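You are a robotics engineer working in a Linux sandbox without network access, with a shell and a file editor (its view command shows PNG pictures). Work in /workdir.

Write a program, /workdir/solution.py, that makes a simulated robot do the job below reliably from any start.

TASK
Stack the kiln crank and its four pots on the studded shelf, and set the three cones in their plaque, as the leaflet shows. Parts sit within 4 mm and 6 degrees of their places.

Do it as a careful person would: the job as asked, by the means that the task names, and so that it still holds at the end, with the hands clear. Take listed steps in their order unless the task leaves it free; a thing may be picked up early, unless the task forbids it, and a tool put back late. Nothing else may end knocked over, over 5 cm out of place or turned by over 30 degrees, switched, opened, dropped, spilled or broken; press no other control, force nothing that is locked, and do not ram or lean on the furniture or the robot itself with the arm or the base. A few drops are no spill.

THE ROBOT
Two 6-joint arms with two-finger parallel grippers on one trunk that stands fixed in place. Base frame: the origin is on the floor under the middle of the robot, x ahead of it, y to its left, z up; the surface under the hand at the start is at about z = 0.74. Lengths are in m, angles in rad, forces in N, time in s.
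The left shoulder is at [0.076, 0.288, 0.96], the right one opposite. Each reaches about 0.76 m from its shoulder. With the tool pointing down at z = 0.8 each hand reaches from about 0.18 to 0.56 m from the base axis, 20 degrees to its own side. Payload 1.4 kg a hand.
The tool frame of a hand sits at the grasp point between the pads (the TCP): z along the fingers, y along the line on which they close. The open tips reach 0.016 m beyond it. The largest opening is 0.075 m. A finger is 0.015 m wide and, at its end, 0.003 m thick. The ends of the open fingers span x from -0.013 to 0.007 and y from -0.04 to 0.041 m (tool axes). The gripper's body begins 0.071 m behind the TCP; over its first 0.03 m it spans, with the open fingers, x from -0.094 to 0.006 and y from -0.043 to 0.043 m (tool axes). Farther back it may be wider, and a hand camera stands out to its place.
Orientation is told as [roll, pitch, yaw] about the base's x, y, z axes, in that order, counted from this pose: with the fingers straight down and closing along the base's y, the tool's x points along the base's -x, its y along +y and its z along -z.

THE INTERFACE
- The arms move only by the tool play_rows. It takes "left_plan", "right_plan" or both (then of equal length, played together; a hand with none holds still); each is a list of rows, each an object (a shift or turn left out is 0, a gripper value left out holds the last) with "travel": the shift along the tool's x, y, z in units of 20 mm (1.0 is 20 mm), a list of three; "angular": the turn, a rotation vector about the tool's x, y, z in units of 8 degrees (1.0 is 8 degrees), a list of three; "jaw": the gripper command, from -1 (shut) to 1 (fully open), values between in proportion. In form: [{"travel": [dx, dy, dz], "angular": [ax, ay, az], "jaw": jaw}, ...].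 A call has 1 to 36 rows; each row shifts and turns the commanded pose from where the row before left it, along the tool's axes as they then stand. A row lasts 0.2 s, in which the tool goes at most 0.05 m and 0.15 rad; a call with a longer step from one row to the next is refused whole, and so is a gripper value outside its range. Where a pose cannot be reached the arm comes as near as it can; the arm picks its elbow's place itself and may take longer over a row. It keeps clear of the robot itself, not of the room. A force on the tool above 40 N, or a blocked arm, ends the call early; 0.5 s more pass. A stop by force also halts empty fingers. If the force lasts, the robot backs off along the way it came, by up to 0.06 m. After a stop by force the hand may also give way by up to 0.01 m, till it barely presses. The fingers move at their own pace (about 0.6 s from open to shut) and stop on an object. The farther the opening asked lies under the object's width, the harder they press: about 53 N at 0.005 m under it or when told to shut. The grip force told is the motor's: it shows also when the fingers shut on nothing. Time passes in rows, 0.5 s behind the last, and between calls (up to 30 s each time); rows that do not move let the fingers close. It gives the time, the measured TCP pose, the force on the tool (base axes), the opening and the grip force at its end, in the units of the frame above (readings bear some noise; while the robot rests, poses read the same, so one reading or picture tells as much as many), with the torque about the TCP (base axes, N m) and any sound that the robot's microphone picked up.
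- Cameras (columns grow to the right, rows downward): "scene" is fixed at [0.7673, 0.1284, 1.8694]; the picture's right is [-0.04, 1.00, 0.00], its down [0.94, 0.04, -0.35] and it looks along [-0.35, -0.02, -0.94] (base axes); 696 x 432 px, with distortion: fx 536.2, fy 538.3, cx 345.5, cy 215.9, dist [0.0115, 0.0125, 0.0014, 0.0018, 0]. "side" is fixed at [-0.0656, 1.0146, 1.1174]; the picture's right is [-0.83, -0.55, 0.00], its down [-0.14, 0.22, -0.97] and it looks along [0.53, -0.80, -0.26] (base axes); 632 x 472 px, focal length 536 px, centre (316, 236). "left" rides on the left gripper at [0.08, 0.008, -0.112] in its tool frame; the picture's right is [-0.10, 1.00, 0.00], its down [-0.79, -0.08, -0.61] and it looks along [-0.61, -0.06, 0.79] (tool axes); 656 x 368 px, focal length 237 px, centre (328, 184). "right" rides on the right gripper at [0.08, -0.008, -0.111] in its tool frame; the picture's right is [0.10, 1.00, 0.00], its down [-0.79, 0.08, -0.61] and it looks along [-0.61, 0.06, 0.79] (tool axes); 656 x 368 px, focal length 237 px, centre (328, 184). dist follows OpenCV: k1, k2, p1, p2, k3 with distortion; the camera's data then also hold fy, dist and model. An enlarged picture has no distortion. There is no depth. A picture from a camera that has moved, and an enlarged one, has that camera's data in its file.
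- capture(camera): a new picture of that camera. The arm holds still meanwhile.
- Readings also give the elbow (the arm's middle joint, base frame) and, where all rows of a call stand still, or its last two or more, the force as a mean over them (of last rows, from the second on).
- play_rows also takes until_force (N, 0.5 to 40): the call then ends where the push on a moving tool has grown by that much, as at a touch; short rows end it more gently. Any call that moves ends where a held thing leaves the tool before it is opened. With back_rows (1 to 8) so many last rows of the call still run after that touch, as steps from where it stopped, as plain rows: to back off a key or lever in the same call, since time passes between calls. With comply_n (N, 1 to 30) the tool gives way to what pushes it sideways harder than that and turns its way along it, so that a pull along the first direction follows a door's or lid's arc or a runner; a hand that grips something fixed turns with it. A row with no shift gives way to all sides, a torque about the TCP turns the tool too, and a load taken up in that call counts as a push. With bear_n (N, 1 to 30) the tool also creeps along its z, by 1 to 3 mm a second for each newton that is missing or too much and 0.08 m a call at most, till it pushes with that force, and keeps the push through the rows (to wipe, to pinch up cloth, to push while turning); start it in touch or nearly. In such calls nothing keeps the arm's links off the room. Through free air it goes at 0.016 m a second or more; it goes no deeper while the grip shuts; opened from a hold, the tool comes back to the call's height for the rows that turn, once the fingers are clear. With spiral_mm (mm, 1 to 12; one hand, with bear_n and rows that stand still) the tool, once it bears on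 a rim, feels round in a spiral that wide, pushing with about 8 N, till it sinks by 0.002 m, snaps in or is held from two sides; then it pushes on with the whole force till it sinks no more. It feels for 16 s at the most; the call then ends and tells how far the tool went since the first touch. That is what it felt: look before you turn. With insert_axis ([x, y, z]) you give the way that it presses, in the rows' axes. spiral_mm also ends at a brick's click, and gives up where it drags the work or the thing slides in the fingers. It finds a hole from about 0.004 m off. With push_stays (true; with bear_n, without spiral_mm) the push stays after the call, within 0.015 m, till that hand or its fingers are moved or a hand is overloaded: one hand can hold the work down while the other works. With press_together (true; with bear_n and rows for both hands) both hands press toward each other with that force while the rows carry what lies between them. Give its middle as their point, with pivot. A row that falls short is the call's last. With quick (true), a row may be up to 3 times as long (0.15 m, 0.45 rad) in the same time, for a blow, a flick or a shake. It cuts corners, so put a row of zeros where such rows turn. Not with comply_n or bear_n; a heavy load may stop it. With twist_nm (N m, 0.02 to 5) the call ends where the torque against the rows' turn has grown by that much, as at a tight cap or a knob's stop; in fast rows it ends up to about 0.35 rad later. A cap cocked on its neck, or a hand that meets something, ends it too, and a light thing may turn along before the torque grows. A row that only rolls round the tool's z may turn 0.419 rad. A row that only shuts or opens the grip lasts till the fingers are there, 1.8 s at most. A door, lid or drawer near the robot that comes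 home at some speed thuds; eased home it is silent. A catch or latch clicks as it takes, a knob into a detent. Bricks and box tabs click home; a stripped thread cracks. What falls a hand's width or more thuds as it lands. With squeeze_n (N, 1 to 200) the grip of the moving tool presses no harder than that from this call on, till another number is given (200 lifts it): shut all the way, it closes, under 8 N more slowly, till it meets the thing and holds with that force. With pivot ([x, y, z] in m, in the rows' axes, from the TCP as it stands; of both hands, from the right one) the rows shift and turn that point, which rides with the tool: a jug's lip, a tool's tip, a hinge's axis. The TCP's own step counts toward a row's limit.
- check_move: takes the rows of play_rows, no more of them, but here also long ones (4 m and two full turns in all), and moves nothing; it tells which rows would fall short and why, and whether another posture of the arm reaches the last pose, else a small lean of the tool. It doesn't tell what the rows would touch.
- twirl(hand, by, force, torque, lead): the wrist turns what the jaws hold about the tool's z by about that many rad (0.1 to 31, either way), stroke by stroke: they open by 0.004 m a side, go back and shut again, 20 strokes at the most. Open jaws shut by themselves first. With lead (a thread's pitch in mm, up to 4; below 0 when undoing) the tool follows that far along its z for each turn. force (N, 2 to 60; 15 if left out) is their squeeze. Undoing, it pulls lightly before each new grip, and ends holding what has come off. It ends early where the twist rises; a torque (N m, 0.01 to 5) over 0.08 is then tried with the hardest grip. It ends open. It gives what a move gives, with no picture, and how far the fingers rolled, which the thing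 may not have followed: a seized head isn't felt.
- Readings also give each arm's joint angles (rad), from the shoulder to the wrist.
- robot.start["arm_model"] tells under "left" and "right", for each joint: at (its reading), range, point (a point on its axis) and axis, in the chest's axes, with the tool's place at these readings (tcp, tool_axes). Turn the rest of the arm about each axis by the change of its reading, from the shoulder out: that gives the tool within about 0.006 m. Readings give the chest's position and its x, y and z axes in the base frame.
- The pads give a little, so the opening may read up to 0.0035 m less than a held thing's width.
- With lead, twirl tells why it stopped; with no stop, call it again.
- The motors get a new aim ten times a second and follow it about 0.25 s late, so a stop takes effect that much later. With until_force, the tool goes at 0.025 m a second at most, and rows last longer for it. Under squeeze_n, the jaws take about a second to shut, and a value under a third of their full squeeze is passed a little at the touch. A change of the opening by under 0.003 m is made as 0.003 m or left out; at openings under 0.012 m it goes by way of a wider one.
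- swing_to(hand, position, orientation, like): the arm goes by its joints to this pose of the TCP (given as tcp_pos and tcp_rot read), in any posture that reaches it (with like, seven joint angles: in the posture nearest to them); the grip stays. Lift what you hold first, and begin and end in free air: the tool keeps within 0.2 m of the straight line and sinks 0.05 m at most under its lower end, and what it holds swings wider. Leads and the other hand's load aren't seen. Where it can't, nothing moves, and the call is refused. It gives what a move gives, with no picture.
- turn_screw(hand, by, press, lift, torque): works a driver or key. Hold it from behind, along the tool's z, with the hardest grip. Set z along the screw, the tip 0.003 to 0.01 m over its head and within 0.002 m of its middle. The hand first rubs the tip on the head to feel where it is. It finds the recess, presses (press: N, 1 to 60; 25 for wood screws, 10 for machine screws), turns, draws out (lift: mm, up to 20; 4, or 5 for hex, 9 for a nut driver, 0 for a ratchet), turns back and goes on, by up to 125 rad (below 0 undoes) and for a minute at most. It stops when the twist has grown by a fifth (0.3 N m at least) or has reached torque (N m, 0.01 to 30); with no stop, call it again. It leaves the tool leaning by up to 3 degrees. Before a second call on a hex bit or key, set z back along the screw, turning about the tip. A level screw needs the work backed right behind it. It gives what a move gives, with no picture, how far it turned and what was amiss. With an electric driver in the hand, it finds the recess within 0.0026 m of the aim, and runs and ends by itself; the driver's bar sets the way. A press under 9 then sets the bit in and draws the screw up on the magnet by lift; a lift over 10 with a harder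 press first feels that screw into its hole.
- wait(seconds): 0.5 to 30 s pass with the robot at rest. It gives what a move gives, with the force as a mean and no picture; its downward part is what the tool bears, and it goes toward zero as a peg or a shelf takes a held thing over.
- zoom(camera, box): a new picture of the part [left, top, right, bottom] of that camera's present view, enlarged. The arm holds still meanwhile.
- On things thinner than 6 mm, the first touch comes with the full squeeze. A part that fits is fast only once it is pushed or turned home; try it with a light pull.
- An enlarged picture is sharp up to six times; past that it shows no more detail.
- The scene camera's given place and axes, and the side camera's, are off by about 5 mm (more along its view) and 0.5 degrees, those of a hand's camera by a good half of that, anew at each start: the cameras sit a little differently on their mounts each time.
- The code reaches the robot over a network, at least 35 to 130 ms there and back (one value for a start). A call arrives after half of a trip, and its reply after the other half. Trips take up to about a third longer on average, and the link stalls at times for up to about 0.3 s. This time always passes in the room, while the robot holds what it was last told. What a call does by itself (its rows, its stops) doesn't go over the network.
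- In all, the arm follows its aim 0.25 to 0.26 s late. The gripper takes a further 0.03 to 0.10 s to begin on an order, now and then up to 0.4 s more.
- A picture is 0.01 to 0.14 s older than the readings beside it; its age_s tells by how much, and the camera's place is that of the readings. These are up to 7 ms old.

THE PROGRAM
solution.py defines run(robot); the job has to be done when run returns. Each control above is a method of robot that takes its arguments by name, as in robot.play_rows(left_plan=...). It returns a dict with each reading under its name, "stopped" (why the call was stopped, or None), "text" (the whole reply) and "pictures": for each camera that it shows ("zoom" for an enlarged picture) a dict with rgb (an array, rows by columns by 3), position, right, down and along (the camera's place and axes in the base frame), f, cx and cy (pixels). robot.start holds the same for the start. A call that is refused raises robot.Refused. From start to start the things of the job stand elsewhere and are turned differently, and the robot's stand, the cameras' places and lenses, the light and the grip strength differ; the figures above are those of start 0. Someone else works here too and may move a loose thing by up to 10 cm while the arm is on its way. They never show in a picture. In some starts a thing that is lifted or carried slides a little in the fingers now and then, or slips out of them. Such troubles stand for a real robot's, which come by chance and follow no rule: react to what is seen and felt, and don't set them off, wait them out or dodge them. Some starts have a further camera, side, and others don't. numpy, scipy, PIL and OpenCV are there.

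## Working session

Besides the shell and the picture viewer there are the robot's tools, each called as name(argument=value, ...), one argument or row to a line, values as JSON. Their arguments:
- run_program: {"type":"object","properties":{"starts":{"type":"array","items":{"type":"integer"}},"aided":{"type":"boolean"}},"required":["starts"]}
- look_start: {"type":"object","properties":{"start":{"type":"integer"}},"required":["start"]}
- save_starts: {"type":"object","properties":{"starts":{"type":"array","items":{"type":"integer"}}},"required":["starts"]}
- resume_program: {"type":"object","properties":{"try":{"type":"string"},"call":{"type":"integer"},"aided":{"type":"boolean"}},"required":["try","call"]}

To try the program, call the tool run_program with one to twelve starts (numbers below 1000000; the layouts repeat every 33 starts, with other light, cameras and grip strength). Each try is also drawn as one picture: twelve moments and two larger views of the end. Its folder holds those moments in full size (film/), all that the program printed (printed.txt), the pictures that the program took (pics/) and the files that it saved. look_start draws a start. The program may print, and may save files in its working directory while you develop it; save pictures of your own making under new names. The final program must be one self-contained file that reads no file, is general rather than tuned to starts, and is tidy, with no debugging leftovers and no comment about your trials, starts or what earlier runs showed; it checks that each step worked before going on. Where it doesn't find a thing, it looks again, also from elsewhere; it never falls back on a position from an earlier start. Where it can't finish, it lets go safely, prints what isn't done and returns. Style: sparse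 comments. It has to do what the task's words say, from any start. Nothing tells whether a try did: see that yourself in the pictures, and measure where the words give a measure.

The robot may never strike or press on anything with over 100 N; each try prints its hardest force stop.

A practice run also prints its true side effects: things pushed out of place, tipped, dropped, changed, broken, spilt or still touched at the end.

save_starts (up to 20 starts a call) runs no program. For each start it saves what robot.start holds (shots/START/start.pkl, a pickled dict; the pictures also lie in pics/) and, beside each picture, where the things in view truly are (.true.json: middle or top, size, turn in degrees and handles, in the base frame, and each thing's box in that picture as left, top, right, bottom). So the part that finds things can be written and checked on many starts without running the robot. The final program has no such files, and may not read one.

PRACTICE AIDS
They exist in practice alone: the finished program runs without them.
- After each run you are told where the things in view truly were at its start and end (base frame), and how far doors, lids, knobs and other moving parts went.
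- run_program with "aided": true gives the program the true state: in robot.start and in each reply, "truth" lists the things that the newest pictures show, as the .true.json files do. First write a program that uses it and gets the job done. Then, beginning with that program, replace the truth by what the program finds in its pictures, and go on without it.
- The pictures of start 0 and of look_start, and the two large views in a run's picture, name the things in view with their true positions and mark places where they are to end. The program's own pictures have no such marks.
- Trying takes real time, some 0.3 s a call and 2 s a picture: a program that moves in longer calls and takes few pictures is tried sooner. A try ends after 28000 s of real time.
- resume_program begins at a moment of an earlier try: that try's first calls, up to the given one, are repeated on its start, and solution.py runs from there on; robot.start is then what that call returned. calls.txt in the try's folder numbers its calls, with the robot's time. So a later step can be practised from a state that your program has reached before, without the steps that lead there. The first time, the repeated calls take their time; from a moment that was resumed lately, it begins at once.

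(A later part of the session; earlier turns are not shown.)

```bash
cd /workdir && cat src/find.py src/room.py src/plan.py
```

```text
from vision import *

# Log red/green, log blue/green and log green, all against the table's: middles and spreads.
TINTS = {
    'shelf': ((0.28, -0.26, 0.25), (0.06, 0.07, 0.3)),
    'setter': ((0.41, -0.49, 0.1), (0.06, 0.09, 0.35)),
    'plaque': ((0.33, -0.38, 0.1), (0.06, 0.08, 0.35)),
    'rack': ((0.35, -0.43, 0.15), (0.06, 0.09, 0.35)),
    'blue': ((0.14, -0.09, 0.15), (0.05, 0.05, 0.3)),
    'green': ((0.19, -0.29, 0.1), (0.05, 0.07, 0.35)),
    'pink': ((0.33, -0.18, 0.15), (0.06, 0.06, 0.35)),
    'yellow': ((0.3, -0.46, 0.05), (0.06, 0.1, 0.4)),
    'short': ((0.3, -0.33, -0.65), (0.07, 0.11, 0.55)),
    'tall': ((0.74, -0.87, -0.8), (0.13, 0.3, 0.55)),
    'red': ((1.15, -0.65, -1.1), (0.3, 0.25, 0.7)),
    'teal': ((-0.55, -0.3, -0.7), (0.35, 0.2, 0.7)),
    'purple': ((0.7, 0.25, -1.1), (0.3, 0.25, 0.7)),
}
COUNTS = {'shelf': 1, 'setter': 3, 'rack': 1, 'plaque': 1, 'pink': 1, 'green': 1, 'yellow': 1, 'blue': 1, 'tall': 3,
          'short': 6}
BENCH = np.array([0.42, 1.08])
POTS, PILLARS, CONES = ('blue', 'pink', 'green', 'yellow'), ('tall', 'short'), ('red', 'teal', 'purple')
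PERIODS = {'shelf': 2 * math.pi, 'rack': 2 * math.pi, 'plaque': 2 * math.pi, 'setter': 2 * math.pi / 3,
           **dict.fromkeys(CONES, 2 * math.pi / 3)}
PROBES = {
    'shelf': lifted(np.vstack([[0, 0], oblong(0.09, 0.103, (0, -0.022)), polygon(0.09, 8, 0, (0, -0.022))]), 0.016),
    'setter': lifted(np.vstack([[0, 0]] + [polygon(r, 3, THIRDS[0]) for r in (0.04, 0.058, 0.083)]
                               + [polygon(0.022, 3, -THIRDS[0])]), PLATE),
    'plaque': lifted(np.vstack([oblong(0.014, 0.009), oblong(0.04, 0.01)]), 0.0153),
    'rack': lifted(np.vstack([oblong(0.018, 0.015), oblong(0.05, 0.015), oblong(0.05, 0.005)]), 0.0156),
    'blue': lifted(polygon(0.0248, 12), 0.056),
    'pink': lifted(polygon(0.0258, 12), 0.03),
    'green': lifted(polygon(0.0258, 12), 0.03),
    'yellow': lifted(polygon(0.0235, 12), 0.038),
    'tall': np.vstack([lifted(polygon(0.008, 3, 20 * z), z) for z in (0.008, 0.035, 0.066)] + [[0, 0, 0.085]]),
    'short': np.vstack([lifted(polygon(0.008, 3, 30 * z), z) for z in (0.008, 0.022, 0.036)] + [[0, 0, 0.055]]),
    **dict.fromkeys(CONES, np.outer([0.02, 0.028, 0.036, 0.044, 0.052], UP)),
}


def likeness(view, kind, pts):
    """How much the picture has the colour of this kind at these points."""
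    uv = view.project(pts)
    tint = lookup(view.tint(), uv)
    far = sum(((tint[..., k] - middle) / spread) ** 2 for k, (middle, spread) in enumerate(zip(*TINTS[kind])))
    return np.exp(-0.35 * far) * view.inside(uv, 0)


def spots_in(area, step):
    xs, ys = (np.arange(a, b, step) for a, b in area)
    return np.stack(np.meshgrid(xs, ys, indexing='ij'), -1).reshape(-1, 2)


def find_corner(view):
    """The table's near right corner, from where its blue begins and ends."""
    step = 0.002
    xs, ys = np.arange(0.05, 0.8, step), np.arange(-0.7, 1.0, step)
    uv = view.project(np.stack(np.broadcast_arrays(xs[:, None], ys[None], TABLE), -1))
    tint = lookup(view.tint(), uv)
    top = np.where(view.inside(uv, 0), np.clip((tint[..., 1] - tint[..., 0] + 0.3) / 0.15, 0, 1), np.nan)

    def rises(field):
        change = np.nan_to_num(field[8:] - field[:-8]).mean(1)
        return np.convolve(change, np.hanning(9), 'same')

    near = xs[4 + rises(top[xs < 0.5][:, (ys > -0.3) & (ys < 0.7)]).argmax()]
    across, width = rises(top[(xs > near) & (xs < near + BENCH[0])].T), round(BENCH[1] / step)
    return np.array([near, ys[4 + (across[:-width] - across[width:]).argmax()]])


def proposals(view, kind, area, rest, count):
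    """The likeliest places and turns by colour alone; rest is the part's pose on a level at the origin."""
    period = PERIODS.get(kind, 0) if rest.R[2, 2] > 0.9 else 2 * math.pi
    probes, size = rest.at(PROBES[kind]), SHAPES[kind].radius
    step = 0.0025 if size < 0.04 else 0.005
    spots = lifted(spots_in(area, step), 0.0)
    if period:
        hub = probes.mean(0) * UP + lifted(polygon(0.012, 4), 0.0) * (size > 0.04)
        spots = spots[likeness(view, kind, spots[:, None] + hub).max(1) > 0.2]
    yaws = np.arange(0, period, 0.13) if period else [0.0]
    scores = np.array([likeness(view, kind, spots[:, None] + probes @ rz(a).T).mean(1) for a in yaws])
    best, turn, found = scores.max(0), scores.argmax(0), []
    while len(found) < count and len(best) and best.max() > 0.25:
        k = best.argmax()
        found.append(rest.copy(spots[k] + rz(yaws[turn[k]]) @ rest.p, rz(yaws[turn[k]]) @ rest.R))
        best[np.linalg.norm(spots - spots[k], axis=1) < max(0.6 * size, 0.012)] = 0
    return found


def standing_doubt(body, shift, turn):
    """The doubt of a body that rests on a level; an upright round one has no turn."""
    return doubt_of(shift, turn=turn * (body.kind in PERIODS or body.lean > 0.4))


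def judge(view, body, others, span=0.008, swing=0.12):
    """Fits a body that rests on a level to one view; returns how well its edges and colour agree."""
    pixel = np.linalg.norm(body.p - view.eye.p) / view.f
    view = view.around(body.at(body.shape.corners), 12 + 1.5 * span / pixel)
    if view is None:
        return 0.0
    doubt = standing_doubt(body, 0.01, 0.05 + swing)
    fit = Fit([view], [body], {body: spread_of(doubt)}, spread_of(doubt_of()), others, gap=max(2.0, 0.002 / pixel, 0.04 * body.shape.radius / pixel))
    if not fit.traces:
        return 0.0
    step = max(0.0015, pixel)
    turn = (swing, min(0.12, step / body.shape.radius)) if doubt[5] else 0
    fit.sweep(body, grid((span, step), (span, step), 0, 0, 0, turn), min(step / pixel, 6))
    share, count = fit.settle((5, 3, 2)).support()
    tint = np.sort(likeness(view, body.kind, body.at(PROBES[body.kind])))
    return share * count / (count + 4) * min(1.0, 0.3 + 1.4 * tint[len(tint) // 4:].mean())


def overlap(a, b):
    """Whether two bodies would stand in each other."""
    def enters(one, other):
        pts = other.local(one.at(np.vstack([PROBES[one.kind], [0, 0, 0.005]])))
        return min(s.depth(pts).min() for s in other.shape.solids) < -0.002

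    return enters(a, b) or enters(b, a)


def search(view, kind, area, others, count=1, rest=None):
    """Sightings of a kind in an area, best first, as (score, body)."""
    rest = rest or Body(kind, SHAPES[kind], TABLE * UP)
    found = []
    for body in proposals(view, kind, area, rest, 2 * count + 4):
        if any(overlap(body, b) for b in others if b.kind in PROBES):
            continue
        options = [body]
        if kind in ('shelf', 'rack', 'plaque') or rest.R[2, 2] < 0.9:
            middle = body.at((0, -0.0222 * (kind == 'shelf'), body.shape.height / 2))
            for a in (1, 2, 3) if kind == 'shelf' else (2,):
                turn = rz(a * math.pi / 2)
                options.append(body.copy(middle + turn @ (body.p - middle), turn @ body.R))
        span = 0.018 if kind == 'shelf' else 0.008
        found.append(max(((judge(view, b, others, span), b) for b in options), key=lambda f: f[0]))
    kept = []
    for score, body in sorted(found, key=lambda f: -f[0]):
        if not any(overlap(body, b) for b in others + [b for _, b in kept] if b.kind in PROBES):
            kept.append((score, body))
    return kept
from find import *
from arm import *
import heapq

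NO_MARGIN = 0.02


def block(xs, ys, zs):
    return np.array([(x, y, z) for x in xs for y in ys for z in zs], float)


# What stands round the work, from the table's near right corner.
FURNITURE = [
    block((0.03, 0.4), (-0.8, -0.05), (0.3, 1.09)),
    block((0.35, 1.0), (-0.8, -0.035), (0.3, 1.2)),
    block((0.412, 0.7), (0.08, 0.57), (0.7, 1.035)),
    np.array([(x, y, z) for y in (0.52, 1.02) for x, z in ((0.375, 0.7), (0.55, 1.025), (0.8, 1.025), (0.8, 0.7))]),
    block((0.3, 1.0), (1.1, 1.8), (0.3, 0.92)),
]
TRUNK = [block((-0.15, 0.168), (-0.44, 0.44), (0.76, 0.866)), block((-0.08, 0.03), (-0.05, 0.05), (0.8, 1.8))]


class Room:
    """What is known of the table, and the ways of an arm through it."""

    def __init__(self, corner):
        self.bodies = []
        self.furnish(corner, np.zeros(3))

    def furnish(self, corner, stand):
        self.corner = np.array(corner)
        self.area = np.c_[self.corner, self.corner + BENCH]
        self.fixed = [Solid(f + np.r_[self.corner, 0]) for f in FURNITURE] + [Solid(f + stand) for f in TRUNK]

    def all(self, *kinds):
        return [b for b in self.bodies if b.kind in kinds]

    def one(self, kind):
        return next(iter(self.all(kind)), None)

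    def on_table(self, pts, border):
        return ((pts[..., :2] > self.area[:, 0] + border) & (pts[..., :2] < self.area[:, 1] - border)).all(-1)

    def gaps(self, balls, skip=(), other=None):
        """For sets of balls (set, ball, 4), the gap to each obstacle near by, as rows."""
        flat, rows = balls.reshape(-1, 4).astype(np.float32), []
        pts, radii = flat[:, :3], flat[:, 3]
        low, high = (np.ascontiguousarray(pts.T) + s * (radii + NO_MARGIN) for s in (-1, 1))

        def near(a, b):
            return np.flatnonzero(((low < b[:, None].astype(np.float32)) & (high > a[:, None].astype(np.float32))).all(0))

        def add(found, gap):
            row = np.full(len(flat), NO_MARGIN, np.float32)
            row[found] = gap - radii[found]
            rows.append(row.reshape(len(balls), -1).min(1))

        for solid in self.fixed:
            found = near(solid.corners.min(0), solid.corners.max(0))
            add(found, solid.depth(pts[found]))
        for body in self.bodies:
            corners = body.at(body.shape.corners)
            found = near(corners.min(0), corners.max(0)) if body not in skip else ()
            if len(found):
                local = body.local(pts[found])
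                add(found, np.min([s.depth(local) for s in body.shape.solids], 0))
        if other is not None:
            theirs = other.balls(other.q[None], OPEN)[1][0]
            theirs = theirs[theirs[:, 3] > 0.012]
            found = near(theirs[:, :3].min(0) - 0.08, theirs[:, :3].max(0) + 0.08)
            add(found, (cdist(pts[found], theirs[:, :3]) - theirs[:, 3]).min(1) - 0.025)
        return np.array(rows)

    def sweep_gaps(self, arm, path, width, other):
        """Tool places and least gaps along joint waypoints, with what the arm holds."""
        pts, balls = arm.balls(np.array(path), width, loaded=True)
        gap = self.gaps(balls, [arm.held], other).min(0)
        gap = np.minimum(gap, (balls[..., 2] - balls[..., 3]).min(1) - TABLE)
        return pts, np.minimum(gap, own_gap(arm.hand, balls))

    def route(self, arm, goal, other, width, margin=0.015):
        """Joint waypoints from where the arm stands to a goal, kept over the table when it carries something."""
        nodes = [arm.q, goal] + arm.detours(arm.q) + arm.detours(goal) + arm.havens()
        at, gap = self.sweep_gaps(arm, nodes, width, other)
        ends = np.minimum(gap[:2], margin) - 0.002
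        carried = arm.held is not None
        border = min(0.0, *((p[:2] - self.corner).min() - 0.01 for p in at[:2]))

        def length(i, j):
            high = max(at[i, 2], at[j, 2]) - max(at[0, 2], at[1, 2])
            return np.linalg.norm(at[i] - at[j]) + 0.1 * np.linalg.norm(nodes[i] - nodes[j]) + 0.03 + carried * max(high, 0)

        def free(i, j):
            n = 2 + int(max(np.linalg.norm(at[i] - at[j]) / 0.01, np.abs(nodes[i] - nodes[j]).max() / 0.05))
            pts, gaps = self.sweep_gaps(arm, np.linspace(nodes[i], nodes[j], n), width, other)
            need = (ends + 0.2 * cdist(pts, at[:2])).min(1)
            return (gaps >= np.minimum(need, margin)).all() and (not carried or self.on_table(pts, border).all())

        usable = [0, 1] + [k for k in range(2, len(nodes)) if gap[k] > ends.min()]
        queue, done = [(0.0, 0.0, [0])], set()
        while queue:
            _, cost, way = heapq.heappop(queue)
            if way[-1] in done or (len(way) > 1 and not free(*way[-2:])):
                continue
            if way[-1] == 1:
                return [nodes[k] for k in way[1:]]
            done.add(way[-1])
            for k in set(usable) - done:
                step = cost + length(way[-1], k)
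                heapq.heappush(queue, (step + (length(k, 1) if k != 1 else 0), step, way + [k]))
        return None
from room import *

WIDTHS = {'blue': 0.0535, 'pink': 0.0555, 'green': 0.0555, 'yellow': 0.0555, 'tall': 0.0246, 'short': 0.0246,
          'setter': 0.022, 'plaque': 0.03, **dict.fromkeys(CONES, 0.0095)}
SQUEEZES = {'setter': 45, 'plaque': 30, **dict.fromkeys(POTS + PILLARS, 30), **dict.fromkeys(CONES, 20)}
TILTS = np.radians([-40, -30, -20, -10, 0, 10, 20, 28, 35, 41, 46, 50, 54, 59, 65])
REGRASP = 2.5
TIPS = np.array([[0.006, 0, 0.0163], [-0.007, 0, 0.0155], [-0.013, 0, 0.01]])


class Grasp:
    """The tool's pose in a part's frame, with the pad's point put on the part's point.

    A hand that leans sideways to take a part rights it between the pads, so it gives it without that lean."""

    def __init__(self, kind, point, yaw, tilt, floor, cost=0.0, pad=(-0.002, 0, 0.004), width=None, room=0.018, lean=0.0):
        R, self.point = tool_rot(yaw, tilt), np.array(point, float)
        p = self.point - R @ pad
        p[2] = max(p[2], floor - (TIPS @ R[2]).min())
        turn = exp(lean * rz(yaw)[:, 0])
        self.poses = [(self.point + turn @ (p - self.point) + 0.018 * abs(lean) * UP, turn @ R), (p, R)]
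        self.width, self.squeeze = width or WIDTHS[kind], SQUEEZES[kind]
        self.openings = [min(self.width + room, OPEN), self.width + 0.009]
        self.cost = cost + 0.6 * (wrap(tilt) - 0.2) ** 2 + 15 * abs(lean)


def grasps_for(kind, tilts=TILTS):
    out = []
    for t in tilts:
        if kind in POTS:
            z = {'blue': 0.038, 'yellow': 0.0235}.get(kind, 0.017)
            out += [Grasp(kind, (0, 0, z), 0, t, 0.005, cost, room=room) for room, cost in ((0.02, 0), (0.011, 0.8))]
        elif kind in PILLARS:
            body = SHAPES[kind].height - 0.0204
            out += [Grasp(kind, (0, 0, body - 0.014), 0, t, 0.005, cost, room=room) for room, cost in ((0.02, 0), (0.011, 0.8))]
            out.append(Grasp(kind, (0, 0, body + 0.009), 0, t, body + 0.002, 2.5, (-0.001, 0, 0.009), 0.0108))
        elif kind == 'setter':
            out += [Grasp(kind, (0, 0.044, 0.006), yaw, t, 0.002, cost, (-0.002, 0, 0.011))
                    for yaw, cost in ((-math.pi / 2, 0), (math.pi / 2, 0.2))]
            out.append(Grasp(kind, (0, RING, 0.006), -math.pi / 2, t, 0.002, 4, (-0.002, 0, 0.011), 0.0306))
        elif kind == 'plaque':
            out += [Grasp(kind, (x, 0, 0.009), yaw, t, 0.0035, 15 * abs(x), (-0.002, 0, 0.009), room=0.013, lean=lean)
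                    for yaw in (0, math.pi) for x in (-0.028, -0.014, 0, 0.014, 0.028) for lean in (0, -0.22, 0.22)]
        else:
            out += [Grasp(kind, (0, -0.0015, z), yaw, t, 0.016, cost, room=0.012)
                    for yaw in (0, math.pi) for z, cost in ((0.032, 0), (0.042, 0.4))]
    return out


GRASPS = {kind: grasps_for(kind) for kind in WIDTHS}


def spins_of(body):
    """Turns about a part's own axis that leave it looking the same."""
    return np.arange(0, 2 * math.pi - 0.01, PERIODS.get(body.kind, math.pi / 12))


class Stance:
    """One arm's pose at a part that stands somewhere, for one grasp."""

    def __init__(self, arm, grasp, spin, p, R, cost):
        self.arm, self.grasp, self.spin, self.p, self.R, self.cost = arm, grasp, spin, p, R, cost

    def tool_at(self, body):
        return body.at(self.p), body.R @ self.R


def strain(q):
    """How awkward postures are."""
    tight = np.maximum(0.3 - np.minimum(q - LOW, HIGH - q), 0) / 0.2
    straight = np.maximum(0.9 - q[..., 2] + BEND, 0) / 0.4
    return (tight ** 2).sum(-1) + straight ** 2 + 0.5 * q[..., 4] ** 2 + 0.12 * q[..., 5] ** 2


def stances(room, arm, body, grasps, rise, skip, giving=False):
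    """For each grasp the best stance at a part, from which the hand can also rise that far."""
    if not grasps:
        return {}
    spins, heights = spins_of(body), np.linspace(0, rise, 2 + int(rise / 0.025))
    which, spin = (a.ravel() for a in np.meshgrid(np.arange(len(grasps)), spins))
    places, axes = (np.array([g.poses[giving][k] for g in grasps])[which] for k in (0, 1))
    places, axes = (rz(spin) @ places[..., None])[..., 0], rz(spin) @ axes
    p, R = body.at(places), body.R @ axes
    q = arm.rough_joints(p + heights[:, None, None] * UP, R)
    left = np.flatnonzero((within(q, 0.05) & (q[..., 2] > BEND + 0.22)).all(0) & (np.abs(R[:, 2, 1]) < 0.55))
    cost, crowding, widths = strain(q).max(0), np.zeros(len(p)), np.array([g.openings[giving] for g in grasps])[which]
    for level in q:
        if len(left) == 0:
            return {}
        balls = arm.balls(level[left], widths[left])[1]
        gaps = np.vstack([room.gaps(balls, skip), own_gap(arm.hand, balls)])
        crowding[left] = np.maximum(crowding[left], ((np.maximum(0.012 - gaps, 0) / 0.006) ** 2).sum(0))
        left = left[(gaps.min(0) > 0.0012) & ((balls[..., 2] - balls[..., 3]).min(1) > TABLE)]
        left = left[np.argsort((cost + crowding)[left])]
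        left = left[np.tril(which[left] == which[left, None]).sum(1) <= 5]
    return {grasps[which[k]]: Stance(arm, grasps[which[k]], spin[k], places[k], axes[k], cost[k] + crowding[k])
            for k in left[::-1]}


class Move:
    """One carry of a part by one arm."""

    def __init__(self, body, take, give, goal):
        self.body, self.take, self.give, self.goal = body, take, give, goal
        self.cost = take.cost + give.cost + take.grasp.cost


def best_move(body, takes, gives, goal):
    moves = [Move(body, takes[g], gives[g], goal) for g in takes if g in gives]
    return min(moves, key=lambda m: m.cost, default=None)


def rise_for(body):
    """How far a part is lifted before it is carried off."""
    return 0.03 if body.kind in ('setter', 'plaque') else 0.04


def free_spots(room, body, toward):
    """Clear places on the table for a part, the handiest first."""
    upright = Body(body.kind, body.shape, (0, 0, 0), rz(body.yaw) if body.R[2, 2] > 0.9 else np.eye(3))
    spots = lifted(spots_in(room.area, 0.0125), TABLE)
    spots = spots[room.on_table(spots, body.shape.radius + 0.018)]
    rim = np.vstack([np.zeros(2), polygon(body.shape.radius, 10), polygon(body.shape.radius / 2, 5)])
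    spare = np.zeros(len(spots))
    for extra in (0.012, 0.024, 0.036):
        balls = np.dstack([spots[:, None] + lifted(rim, 0.008), np.full((len(spots), len(rim)), extra)])
        spare += room.gaps(balls, [body]).min(0) > 0
    cost = toward(spots) - 0.03 * spare
    chosen = []
    for k in np.argsort(cost):
        if spare[k] and all(np.linalg.norm(spots[k] - c.p) > 0.035 for c in chosen):
            chosen.append(upright.copy(spots[k]))
            if len(chosen) == 14:
                break
    return chosen


def plan_move(room, arms, bodies, goal, rise):
    """The next carry that brings one of these like parts to a goal: straight there, or to a spot on the table."""
    kind = bodies[0].kind
    pairs = [(arms[0], arms[1]), (arms[1], arms[0])]
    gives = {a: stances(room, a, goal, GRASPS[kind], rise, [b for b in bodies if np.linalg.norm(b.p - goal.p) < 0.02], True)
             for a, _ in pairs}
    takes = {(b, a): stances(room, a, b, GRASPS[kind], rise_for(b), [b]) for b in bodies for a, _ in pairs}
    direct = [best_move(b, take, gives[a], goal) for (b, a), take in takes.items()]
    best = min(filter(None, direct), key=lambda m: m.cost, default=None)
    ends = {a: min(s.cost + s.grasp.cost for s in give.values()) for a, give in gives.items() if give}
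    starts = {key: min(s.cost + s.grasp.cost for s in take.values()) for key, take in takes.items() if take}
    if not ends or not starts:
        return best
    last = min(ends, key=ends.get)
    body, first = min(starts, key=lambda key: starts[key] + 0.3 * (key[1] is not last))
    least, total = starts[body, first] + ends[last] + REGRASP, best.cost if best else np.inf

    def reach(spots):
        return np.max([np.abs(np.linalg.norm((spots - arm_root(a.hand))[:, :2], axis=1) - 0.35) for a in (first, last)], 0)

    for spot in free_spots(room, body, reach) if least < total else ():
        put = best_move(body, takes[body, first], stances(room, first, spot, list(takes[body, first]), 0.04, [body], True), spot)
        again = put and best_move(body, stances(room, last, spot, list(gives[last]), 0.04, [body]), gives[last], goal)
        if again and put.cost + again.cost + REGRASP < total:
            best, total = put, put.cost + again.cost + REGRASP
        if total < least + 1.0:
            break
    return best
```

```bash
cd /workdir && cat src/sight.py src/job.py
```

```text
from plan import *
from itertools import permutations

SURE = 0.55
FLOOR = doubt_of(0.0004, 0.0003, 0.004, 0.004)
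SOCKET = 0.005
SOCKETS = {'rack': [(x, 0.002, SOCKET) for x in (-0.036, 0, 0.036)], 'plaque': [(x, 0.002, SOCKET) for x in (-0.028, 0, 0.028)]}


def zoom_box(lens, middle, times):
    """The box of an enlarged picture round a pixel."""
    size = lens[2]
    half = size / times / 2
    middle = np.clip(middle, half, size - half)
    return [int(round(v)) for v in np.r_[middle - half, middle + half]]


def pixels_in(lens, eye, pts):
    c = (pts - eye.p) @ eye.R
    return lens[1] + lens[0] * c[..., :2] / np.maximum(c[..., 2:], 1e-3)


def grip_spread(arm, shift, turn):
    """How a held body may have moved between the pads, as twists about its origin."""
    p, R = arm.tool()
    turns = R * [0.004 + 0.2 * turn, turn, 0.004 + 0.2 * turn]
    shifts = R * [shift, 0.0004, shift]
    return np.block([[shifts, np.cross(turns.T, arm.held.p - p).T], [np.zeros((3, 3)), turns]])


class Sight:
    """Keeps the room's bodies and the arms' faults in step with the cameras."""

    def __init__(self, robot):
        self.robot, self.scene = robot, robot.start['pictures']['scene']
        self.eye = eye_of(self.scene)
        self.room = Room(find_corner(View(self.scene, self.eye)))
        self.suspects, self.lost = set(), []

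    def picture(self, camera, box=None):
        if box is None:
            return self.robot.capture(camera=camera)['pictures'][camera]
        return self.robot.zoom(camera=camera, box=box)['pictures']['zoom']

    def mosaic(self):
        """The table in the scene camera, pieced together from enlarged pictures."""
        lens, area = lens_of(self.scene), self.room.area + [-0.03, 0.03]
        spots = spots_in(area, 0.02)
        uv = pixels_in(lens, self.eye, np.vstack([lifted(spots, TABLE), lifted(spots, TABLE + 0.09)]))
        uv = uv[((uv > 0) & (uv < lens[2])).all(1)]
        times = float(np.clip((self.eye.p[2] - TABLE) / lens[0] / 0.0009, 1.5, 6))
        low, span, tile = uv.min(0), np.ptp(uv, axis=0), lens[2] / times * 0.9
        f, centre = lens[0] * times, (lens[1] - low) * times
        rgb = np.zeros((int(span[1] * times), int(span[0] * times), 3), np.uint8)
        for cell in np.unique((uv - low) // tile, axis=0):
            part = self.picture('scene', zoom_box(lens, low + (cell + 0.5) * tile, times))
            k = f / part['f']
            M = np.c_[k * np.eye(2), centre - 0.5 - k * (np.array([part['cx'], part['cy']]) - 0.5)]
            cv2.warpAffine(np.ascontiguousarray(part['rgb'][:, :, :3]), M, rgb.shape[1::-1], rgb, cv2.INTER_LINEAR,
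                           cv2.BORDER_TRANSPARENT)
        return View({'rgb': rgb, 'f': f, 'cx': centre[0], 'cy': centre[1]}, self.eye)

    def survey(self):
        """The first map, from the scene camera."""
        view = self.mosaic()
        for kinds, least in ((('shelf', 'setter'), 0.35), (COUNTS, SURE)):
            self.room.bodies = []
            self.scan(view, kinds, least)
            loose = {b: spread_of(standing_doubt(b, 0.02, 0.05)) for b in self.room.bodies}
            Fit([view], self.room.bodies, loose, spread_of(doubt_of(0.002, 0.012, 0.008, 0.002))).settle()
        self.room.furnish(find_corner(view), np.zeros(3))

    def missing(self):
        counts = {**COUNTS, **dict.fromkeys(CONES, 1)}
        return {kind: n - len(self.room.all(kind)) for kind, n in counts.items() if n > len(self.room.all(kind))}

    def admit(self, body):
        body.doubt = standing_doubt(body, 0.002, 0.03)
        self.room.bodies.append(body)

    def lose(self, body):
        self.room.bodies.remove(body)
        self.suspects.discard(body)
        self.lost.append(body.p)

    def scan(self, view, kinds, least=SURE, blockers=()):
        """Adds the missing bodies of these kinds that a view shows."""
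        room = self.room
        for kind in kinds:
            count = self.missing().get(kind, 0)
            if count and kind not in CONES:
                for score, body in search(view, kind, room.area, room.bodies + list(blockers), count)[:count]:
                    if score > least:
                        self.admit(body)
        if room.one('rack') and set(kinds) & set(self.missing()) & set(CONES) or 'rack' in kinds and room.one('rack'):
            self.scan_cones(view, room.one('rack'), blockers)

    def scan_cones(self, view, rack, blockers):
        """Tells the cones in the rack by colour, and which way round they stand."""
        room, kinds, options = self.room, [k for k in CONES if k in self.missing()], []
        for turn in (0, math.pi) if kinds else ():
            holder = rack.copy(R=rack.R @ rz(turn))
            free = [p for p in holder.at(SOCKETS['rack']) if all(np.linalg.norm(p - b.p) > 0.015 for b in room.all(*CONES))]
            order = max(permutations(free, min(len(kinds), len(free))),
                        key=lambda ps: sum(likeness(view, k, p + PROBES[k]).mean() for k, p in zip(kinds, ps)))
            cones = [Body(k, SHAPES[k], p, holder.R) for k, p in zip(kinds, order)]
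            scores = [judge(view, b, room.bodies + cones + list(blockers), 0.003, 0.1) for b in cones]
            options.append((sum(scores), holder.R, [b for b, score in zip(cones, scores) if score > 0.4]))
        if options:
            _, R, cones = max(options, key=lambda o: o[0])
            rack.R = R if len(cones) > 1 else rack.R
            for body in cones:
                self.admit(body)

    def find_mount(self, arm):
        """Learns how the hand camera sits from the fingers' edges."""
        eye = Eye(*arm.lens_pose())
        view = View(self.picture(arm.hand, zoom_box(arm.lens, arm.lens[1], 2)), eye)
        eye.p = eye.p + UP
        root = np.diag(SIZES[PART['mount']])
        fit = Fit([view], [Body('fingers', make_finger_edges(arm.width), UP)], {}, root, gap=2)
        fit.sweep(eye, grid((0.01, 0.001), (0.007, 0.001), (0.01, 0.001), 0, 0, 0), 4)
        if fit.settle((6, 5, 4, 3, 2, 2)).support()[0] < 0.4:
            return False
        arm.learn(np.eye(len(arm.x))[PART['mount']], root, fit.twist(eye), fit.covariance(eye))
        return True

    def look(self, arm, focus=None, target=None, slip=(0.0005, 0.01)):
        """Corrects the arm, what it holds and the bodies in view from its camera; with a focus, also enlarged."""
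        eye, root, J = arm.expect()
        arm.carry()
        views = [View(self.picture(arm.hand), eye)]
        gripper = Body('gripper', make_gripper(arm.width), *arm.tool())
        bodies = [b for b in self.room.bodies if np.linalg.norm(b.p - eye.p) < 0.55]
        loose, riders = {b: spread_of(b.doubt) for b in bodies}, [gripper]
        if arm.held is not None:
            loose[arm.held] = grip_spread(arm, *slip)
            riders.append(arm.held)
        fit = Fit(views, bodies, loose, root, [gripper], riders, gap=3)
        blur = np.linalg.norm(root[3:], axis=1).max()
        if blur > 0.015:
            fit.sweep(eye, grid(0, 0, 0, *[(0.12, 0.02)] * 3), 6)
            fit.sweep(eye, grid(*[(0.024, 0.012)] * 2, (0.012, 0.012), *[(0.04, 0.02)] * 3), 5)
        if blur > 0.006:
            fit.sweep(eye, grid(*[(0.006, 0.006)] * 3, *[(0.03, 0.01)] * 3), 3)
        fit.settle((6, 5, 4, 3, 2))
        for body in (target, arm.held):
            if body is not None and fit.support([body])[0] < 0.65:
                fit.sweep(body, grid((0.008, 0.001), (0.008, 0.001), (0.008, 0.002) if body.doubt[2] or body is arm.held else 0, 0, 0, 0), 2)
                fit.settle((4, 3, 2))
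        if focus is not None:
            uv = pixels_in(arm.lens, eye, np.array(focus))
            times = float(np.clip((arm.lens[2] / (np.ptp(uv, axis=0) + 16)).min(), 1.6, 4))
            views.append(View(self.picture(arm.hand, zoom_box(arm.lens, (uv.min(0) + uv.max(0)) / 2, times)), eye))
            fit.trace()
            fit.settle((6, 4, 3, 2))
        share, count = fit.support([b for b in bodies if b is not arm.held])
        if share < 0.5 or count < 60:
            fit.undo()
            return None
        arm.learn(J, root, fit.twist(eye), fit.covariance(eye))
        if arm.held is not None:
            arm.hold(arm.held)
        for body in bodies:
            share, count = fit.support([body])
            if share > 0.55 and count > 15:
                self.suspects.discard(body)
                body.doubt = np.maximum(np.sqrt(np.diag(fit.covariance(body))), FLOOR) * (body.doubt > 0)
            elif share < 0.35 and count > 30 and np.linalg.norm(body.p - eye.p) < 0.4:
                self.suspects.add(body)
        return fit

    def vantages(self, arm, spots, weights):
        """Postures from which the hand camera sees most of these points, best first, with what each one sees."""
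        az, r, z, tilt, roll = (a.ravel() for a in np.meshgrid(
            np.arange(-1.4, 1.5, 0.2), (0.16, 0.23, 0.3, 0.38, 0.46), (0.88, 0.94, 1.01), (-0.3, 0.0, 0.3), (-0.9, 0.0, 0.9)))
        R = rz(az) @ ry(-tilt) @ rz(roll) @ R0
        p = arm_root(arm.hand) * [1, 1, 0] + np.c_[r * np.cos(az), r * np.sin(az), z]
        q = arm.rough_joints(p, R)
        usable = within(q, 0.1) & (q[:, 2] > BEND + 0.4)
        p, R, q = p[usable], R[usable], q[usable]
        at, axes = arm.lens_pose()
        c = (spots - (p + R @ at)[:, None]) @ (R @ axes)
        uv = arm.lens[1] + arm.lens[0] * c[..., :2] / np.maximum(c[..., 2:], 1e-3)
        far = np.linalg.norm(c, axis=2)
        seen = ((uv > 25) & (uv < arm.lens[2] - 25)).all(2) * np.clip((0.55 - far) / 0.25, 0, 1)
        found, blocks = [], [b for b in self.room.bodies if b.p[2] > TABLE + 0.01]
        best = np.argsort(-seen @ weights)[:120]
        best = best[self.room.sweep_gaps(arm, q[best], OPEN, None)[1] > 0.018][:25] if len(best) else best
        for k in best:
            gripper = Body('gripper', make_gripper(arm.width), p[k], R[k])
            found.append((q[k], seen[k] * ~hidden(Eye(p[k] + R[k] @ at, R[k] @ axes), spots, blocks + [gripper])))
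        return sorted(found, key=lambda f: -f[1] @ weights)
from sight import *

GUIDES = {'tall': 0.0082, 'short': 0.0084, 'setter': 0.0204, **dict.fromkeys(CONES, 0.0103)}
LEVELS = (('blue', 'tall', 0.07), ('pink', 'short', 0.04), ('green', 'short', 0.04))
SHELF_TOP, PLAQUE_AT = 0.016, (0, -0.1025, 0.016)


def sits(body, goal, slack=0.003):
    """Whether a body stands in a place."""
    off = body.p - goal.p
    turn = wrap(body.yaw - goal.yaw, PERIODS[body.kind]) if body.kind in PERIODS else 0
    return math.hypot(*off[:2]) < slack and abs(off[2]) < 0.002 and body.lean < 0.08 and abs(turn) < 25 * slack


def toward(p, ideal, reach):
    """A point moved a little toward where it would ideally be."""
    off = (ideal - p) * [1, 1, 0]
    return np.r_[(p + off * min(1, reach / (np.linalg.norm(off) + 1e-9)))[:2], ideal[2]]


def leaflet(room, skip):
    """The leaflet's places up to its first unfinished step, each with the part that fills it or None."""
    shelf, steps = room.one('shelf'), []

    def step(kind, places, R, slack=0.0035):
        goals = [Body(kind, SHAPES[kind], p, R) for p in places]
        parts = [next((b for b in room.all(kind) if b not in skip and sits(b, g, slack)), None) for g in goals]
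        steps.extend(zip(goals, parts))
        return all(parts) and parts

    studs = sorted(STUDS, key=lambda s: -shelf.at(s)[0])
    z, hub, pegs = SHELF_TOP, shelf.p, shelf.at(studs)
    for pot, pillar, height in LEVELS:
        if not step(pot, [toward((hub + shelf.p) / 2, shelf.at(z * UP), 0)], shelf.R):
            return steps
        pillars = step(pillar, [toward(p, shelf.at(s + z * UP), 0.0004) for p, s in zip(pegs, studs)], shelf.R)
        if not pillars:
            return steps
        z, pegs = z + height, np.array([b.at(height * UP) for b in pillars])
        turn = sum(np.cross(s, shelf.local(p))[2] for p, s in zip(pegs, studs)) / (3 * RING ** 2)
        setter = step('setter', [toward(pegs.mean(0), shelf.at(z * UP), 0)], shelf.R @ rz(turn))
        if not setter:
            return steps
        z, hub = z + PLATE, setter[0].p
    if step('yellow', [toward((hub + shelf.p) / 2, shelf.at(z * UP), 0)], shelf.R):
        for plaque in step('plaque', [shelf.at(PLAQUE_AT)], shelf.R) or ():
            for kind, at in zip(CONES, SOCKETS['plaque']):
                step(kind, [plaque.at(at)], plaque.R, 0.004)
    return steps


class Job:
    def __init__(self, robot):
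        self.sight = Sight(robot)
        self.room = self.sight.room
        self.arms = [Arm(robot, hand) for hand in SIDE]
        self.rests, self.redo, self.placed = {}, [], []

    def other(self, arm):
        return self.arms[arm is self.arms[0]]

    def park(self, arm):
        """Takes an arm aside, out of the scene camera's way."""
        if arm not in self.rests:
            eye = self.sight.eye.p
            rays = lifted(spots_in(self.room.area, 0.03), TABLE) - eye
            rays /= np.linalg.norm(rays, axis=1)[:, None]

            def shade(q):
                balls = arm.balls(q[None], OPEN)[1][0, 2 * len(PADS) - 3:]
                off = balls[:, :3] - eye
                near = (off ** 2).sum(1) - (rays @ off.T) ** 2 < (balls[:, 3] + 0.015) ** 2
                return near.any(1).mean() + 0.015 * np.linalg.norm(q - arm.q) + 0.1 * arm.pose(q)[0][0]

            self.rests[arm] = sorted((q for q in arm.havens() if q[0] * SIDE[arm.hand] > 0.3), key=shade)
        for q in self.rests[arm]:
            if np.abs(q - arm.q).max() < 0.06:
                return
            clear = self.room.sweep_gaps(arm, [q], arm.width, None)[1][0] > 0.019
            path = clear and self.room.route(arm, q, self.other(arm), arm.width)
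            if path:
                return arm.follow(path)
        raise Trouble(f'the {arm.hand} arm has no way out')

    def go(self, arm, q, width=None):
        """Brings an arm to a posture, and its empty fingers to an opening."""
        self.park(self.other(arm))
        if width is not None and width < arm.width - 0.002:
            arm.grip(width)
        path = self.room.route(arm, q, self.other(arm), arm.width)
        if path is None:
            raise Trouble(f'the {arm.hand} arm has no free way')
        arm.follow(path)
        if width is not None and width > arm.width + 0.002:
            arm.grip(width)

    def peer(self, arm, spots, weights):
        """Looks at points from a good place; returns the fit and how well each point was seen."""
        for q, seen in self.sight.vantages(arm, spots, weights)[:6]:
            self.park(self.other(arm))
            path = self.room.route(arm, q, self.other(arm), arm.width)
            if path:
                arm.follow(path)
                return self.sight.look(arm), seen
        return None, np.zeros(len(spots))

    def begin(self):
        """Maps the table and lets each arm find itself in that map."""
        sight, room = self.sight, self.room
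        for arm in self.arms[::-1]:
            self.park(arm)
        sight.survey()
        spots = lifted(spots_in(room.area, 0.03), TABLE + 0.02)
        unseen = np.ones(len(spots))
        for arm in self.arms:
            if not sight.find_mount(arm):
                print('fingers not found', arm.hand)
            good = 0
            for _ in range(7):
                known = np.exp(-(cdist(spots, [b.p for b in room.bodies] + [[9, 9, 9]]) / 0.06) ** 2).sum(1)
                fit, seen = self.peer(arm, spots, unseen * (0.3 + np.minimum(known, 2)))
                unseen *= 1 - (0.8 if fit else 0.4) * seen
                if fit:
                    sight.scan(fit.views[0], list(sight.missing()), blockers=fit.riders)
                    good += 1
                if good == 3:
                    break
            else:
                raise Trouble(f'the {arm.hand} camera shows nothing known')
        room.furnish(room.corner, np.mean([arm.x[PART['base']][:3] for arm in self.arms], 0))

    def review(self):
        """Looks for what is missing, and for what is not where it was."""
        sight, room = self.sight, self.room
        spots = lifted(spots_in(room.area, 0.025), TABLE + 0.02)
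        unseen = np.ones(len(spots))
        for _ in range(10):
            if not sight.suspects and not sight.missing():
                return
            suspects = list(sight.suspects)
            hints = [b.p + 0.02 * UP for b in suspects]
            pts = np.vstack([spots] + hints)
            weights = np.r_[unseen * (0.05 + np.exp(-(cdist(spots, hints + sight.lost + [[9, 9, 9]]) / 0.12) ** 2).sum(1)), [40] * len(hints)]
            arm = max(self.arms, key=lambda a: weights @ np.exp(-(cdist(pts, [arm_root(a.hand)])[:, 0] / 0.4) ** 2))
            fit, seen = self.peer(arm, pts, weights)
            unseen *= 1 - 0.8 * seen[:len(spots)]
            if fit:
                for body in suspects:
                    if body in sight.suspects and fit.support([body])[1] > 15:
                        sight.lose(body)
                sight.scan(fit.views[0], list(sight.missing()), blockers=fit.riders)

    def check(self, arm, focus, target=None, **options):
        """A close look that has to agree with the map."""
        fit = self.sight.look(arm, focus, target, **options) or self.sight.look(arm, focus, target, **options)
        if fit is None:
            raise Trouble(f'the {arm.hand} camera does not show what was expected')
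        for body in self.sight.suspects:
            if body is not arm.held and np.linalg.norm(body.p - arm.tool()[0]) < 0.1 + body.shape.radius:
                raise Trouble(f'the {body.kind} is not where it was')
        return fit

    def pick(self, move):
        take, body = move.take, move.body
        arm, grasp, up, planned = take.arm, take.grasp, rise_for(body) * UP, body.p.copy()
        p, R = take.tool_at(body)
        self.go(arm, arm.joints(p + up, R), grasp.openings[0])
        body.doubt = standing_doubt(body, 0.002, 0.03)
        self.check(arm, body.at(body.shape.corners), body)
        if np.linalg.norm(body.p - planned) > 0.005:
            raise Trouble(f'the {body.kind} has shifted')
        p, R = take.tool_at(body)
        arm.shift(p + 0.7 * up, R)
        arm.settle(p + 0.7 * up, R, 0.002, 0.005)
        arm.shift(p + 0.005 * UP, R)
        self.check(arm, body.at(body.shape.corners), body)
        p, R = take.tool_at(body)
        arm.settle(p, R, 0.0012, 0.0012)
        arm.grip(0, grasp.squeeze)
        if abs(arm.width - grasp.width + 0.001) > 0.004:
            found = arm.width
            arm.grip(grasp.openings[0])
            arm.shift(p + up, R)
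            raise Trouble(f'the fingers closed to {found:.3f} m on the {body.kind}')
        arm.hold(body)
        arm.centre(rz(take.spin) @ grasp.point, rz(take.spin) @ grasp.poses[1][1][:, 1])
        self.empty_droop = arm.droop
        arm.shift(arm.tool()[0] + up, R, gain=1)
        self.check(arm, body.at(body.shape.corners), slip=(0.0007, 0.03))

    def place(self, move, seat):
        arm, body, grasp = move.give.arm, move.body, move.give.grasp
        guide = GUIDES.get(body.kind, 0.0) * (seat().p[2] > TABLE + 0.001)
        turn = rz(move.give.spin - move.take.spin)

        def over(height):
            goal = seat()
            return arm.tool_for(goal.p + height * UP, goal.R @ turn)

        def focus():
            return np.vstack([b.at(body.shape.corners) for b in (body, seat())])

        self.go(arm, arm.joints(*over(move.rise)))
        self.check(arm, focus(), slip=(0.001, 0.03))
        for attempt in range(4):
            arm.shift(*over(guide + 0.009))
            self.check(arm, focus())
            arm.settle(*over(guide + 0.003), 0.001, 0.0015, arm.load[0])
            loaded = arm.droop
            arm.shift(*over(0.0), pace=0.15, gain=0)
            arm.droop = self.empty_droop
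            arm.shift(*over(-0.002), pace=0.15, gain=0)
            off = body.p - seat().p
            if off[2] < 0.002 and (guide or math.hypot(*off[:2]) < 0.0015 + 0.0004 * attempt):
                break
            arm.droop = loaded
        else:
            raise Trouble(f'the {body.kind} does not go home')
        goal = seat()
        arm.grip(grasp.openings[1])
        arm.held = None
        body.p[2], body.R = goal.p[2], rz(body.yaw)
        body.doubt = standing_doubt(body, 0.0015, 0.02)
        p, R = arm.tool()
        arm.shift(p + move.rise * UP, R)
        self.check(arm, body.at(body.shape.corners), body)

    def advance(self):
        """Makes one move toward the leaflet's next open place; returns False when there is none."""
        steps = leaflet(self.room, self.redo)
        index = next((k for k, (_, part) in enumerate(steps) if part is None), None)
        if index is None:
            return False
        goal, seated = steps[index][0], [part for _, part in steps]
        bodies = [b for b in self.room.all(goal.kind) if b not in seated]
        if not bodies:
            raise Trouble(f'no {goal.kind} was found')
        move = plan_move(self.room, self.arms, bodies, goal, 0.032)
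        if move is None:
            raise Trouble(f'no arm can bring the {goal.kind} to its place')
        move.rise = 0.032
        self.pick(move)

        def seat():
            if move.goal is not goal:
                return move.goal
            now = leaflet(self.room, [move.body])
            if len(now) <= index:
                raise Trouble('the stack has come apart')
            return now[index][0]

        self.place(move, seat)
        self.placed.append(move.body)
        again = self.placed.count(move.body) < 4 and not goal.kind in GUIDES and not sits(move.body, seat(), 0.0024)
        self.redo = [move.body] if again else []
        return True


def run(robot):
    job = Job(robot)
    job.begin()
    for _ in range(30):
        job.review()
        if not job.advance():
            break
    for arm in job.arms:
        job.park(arm)
```

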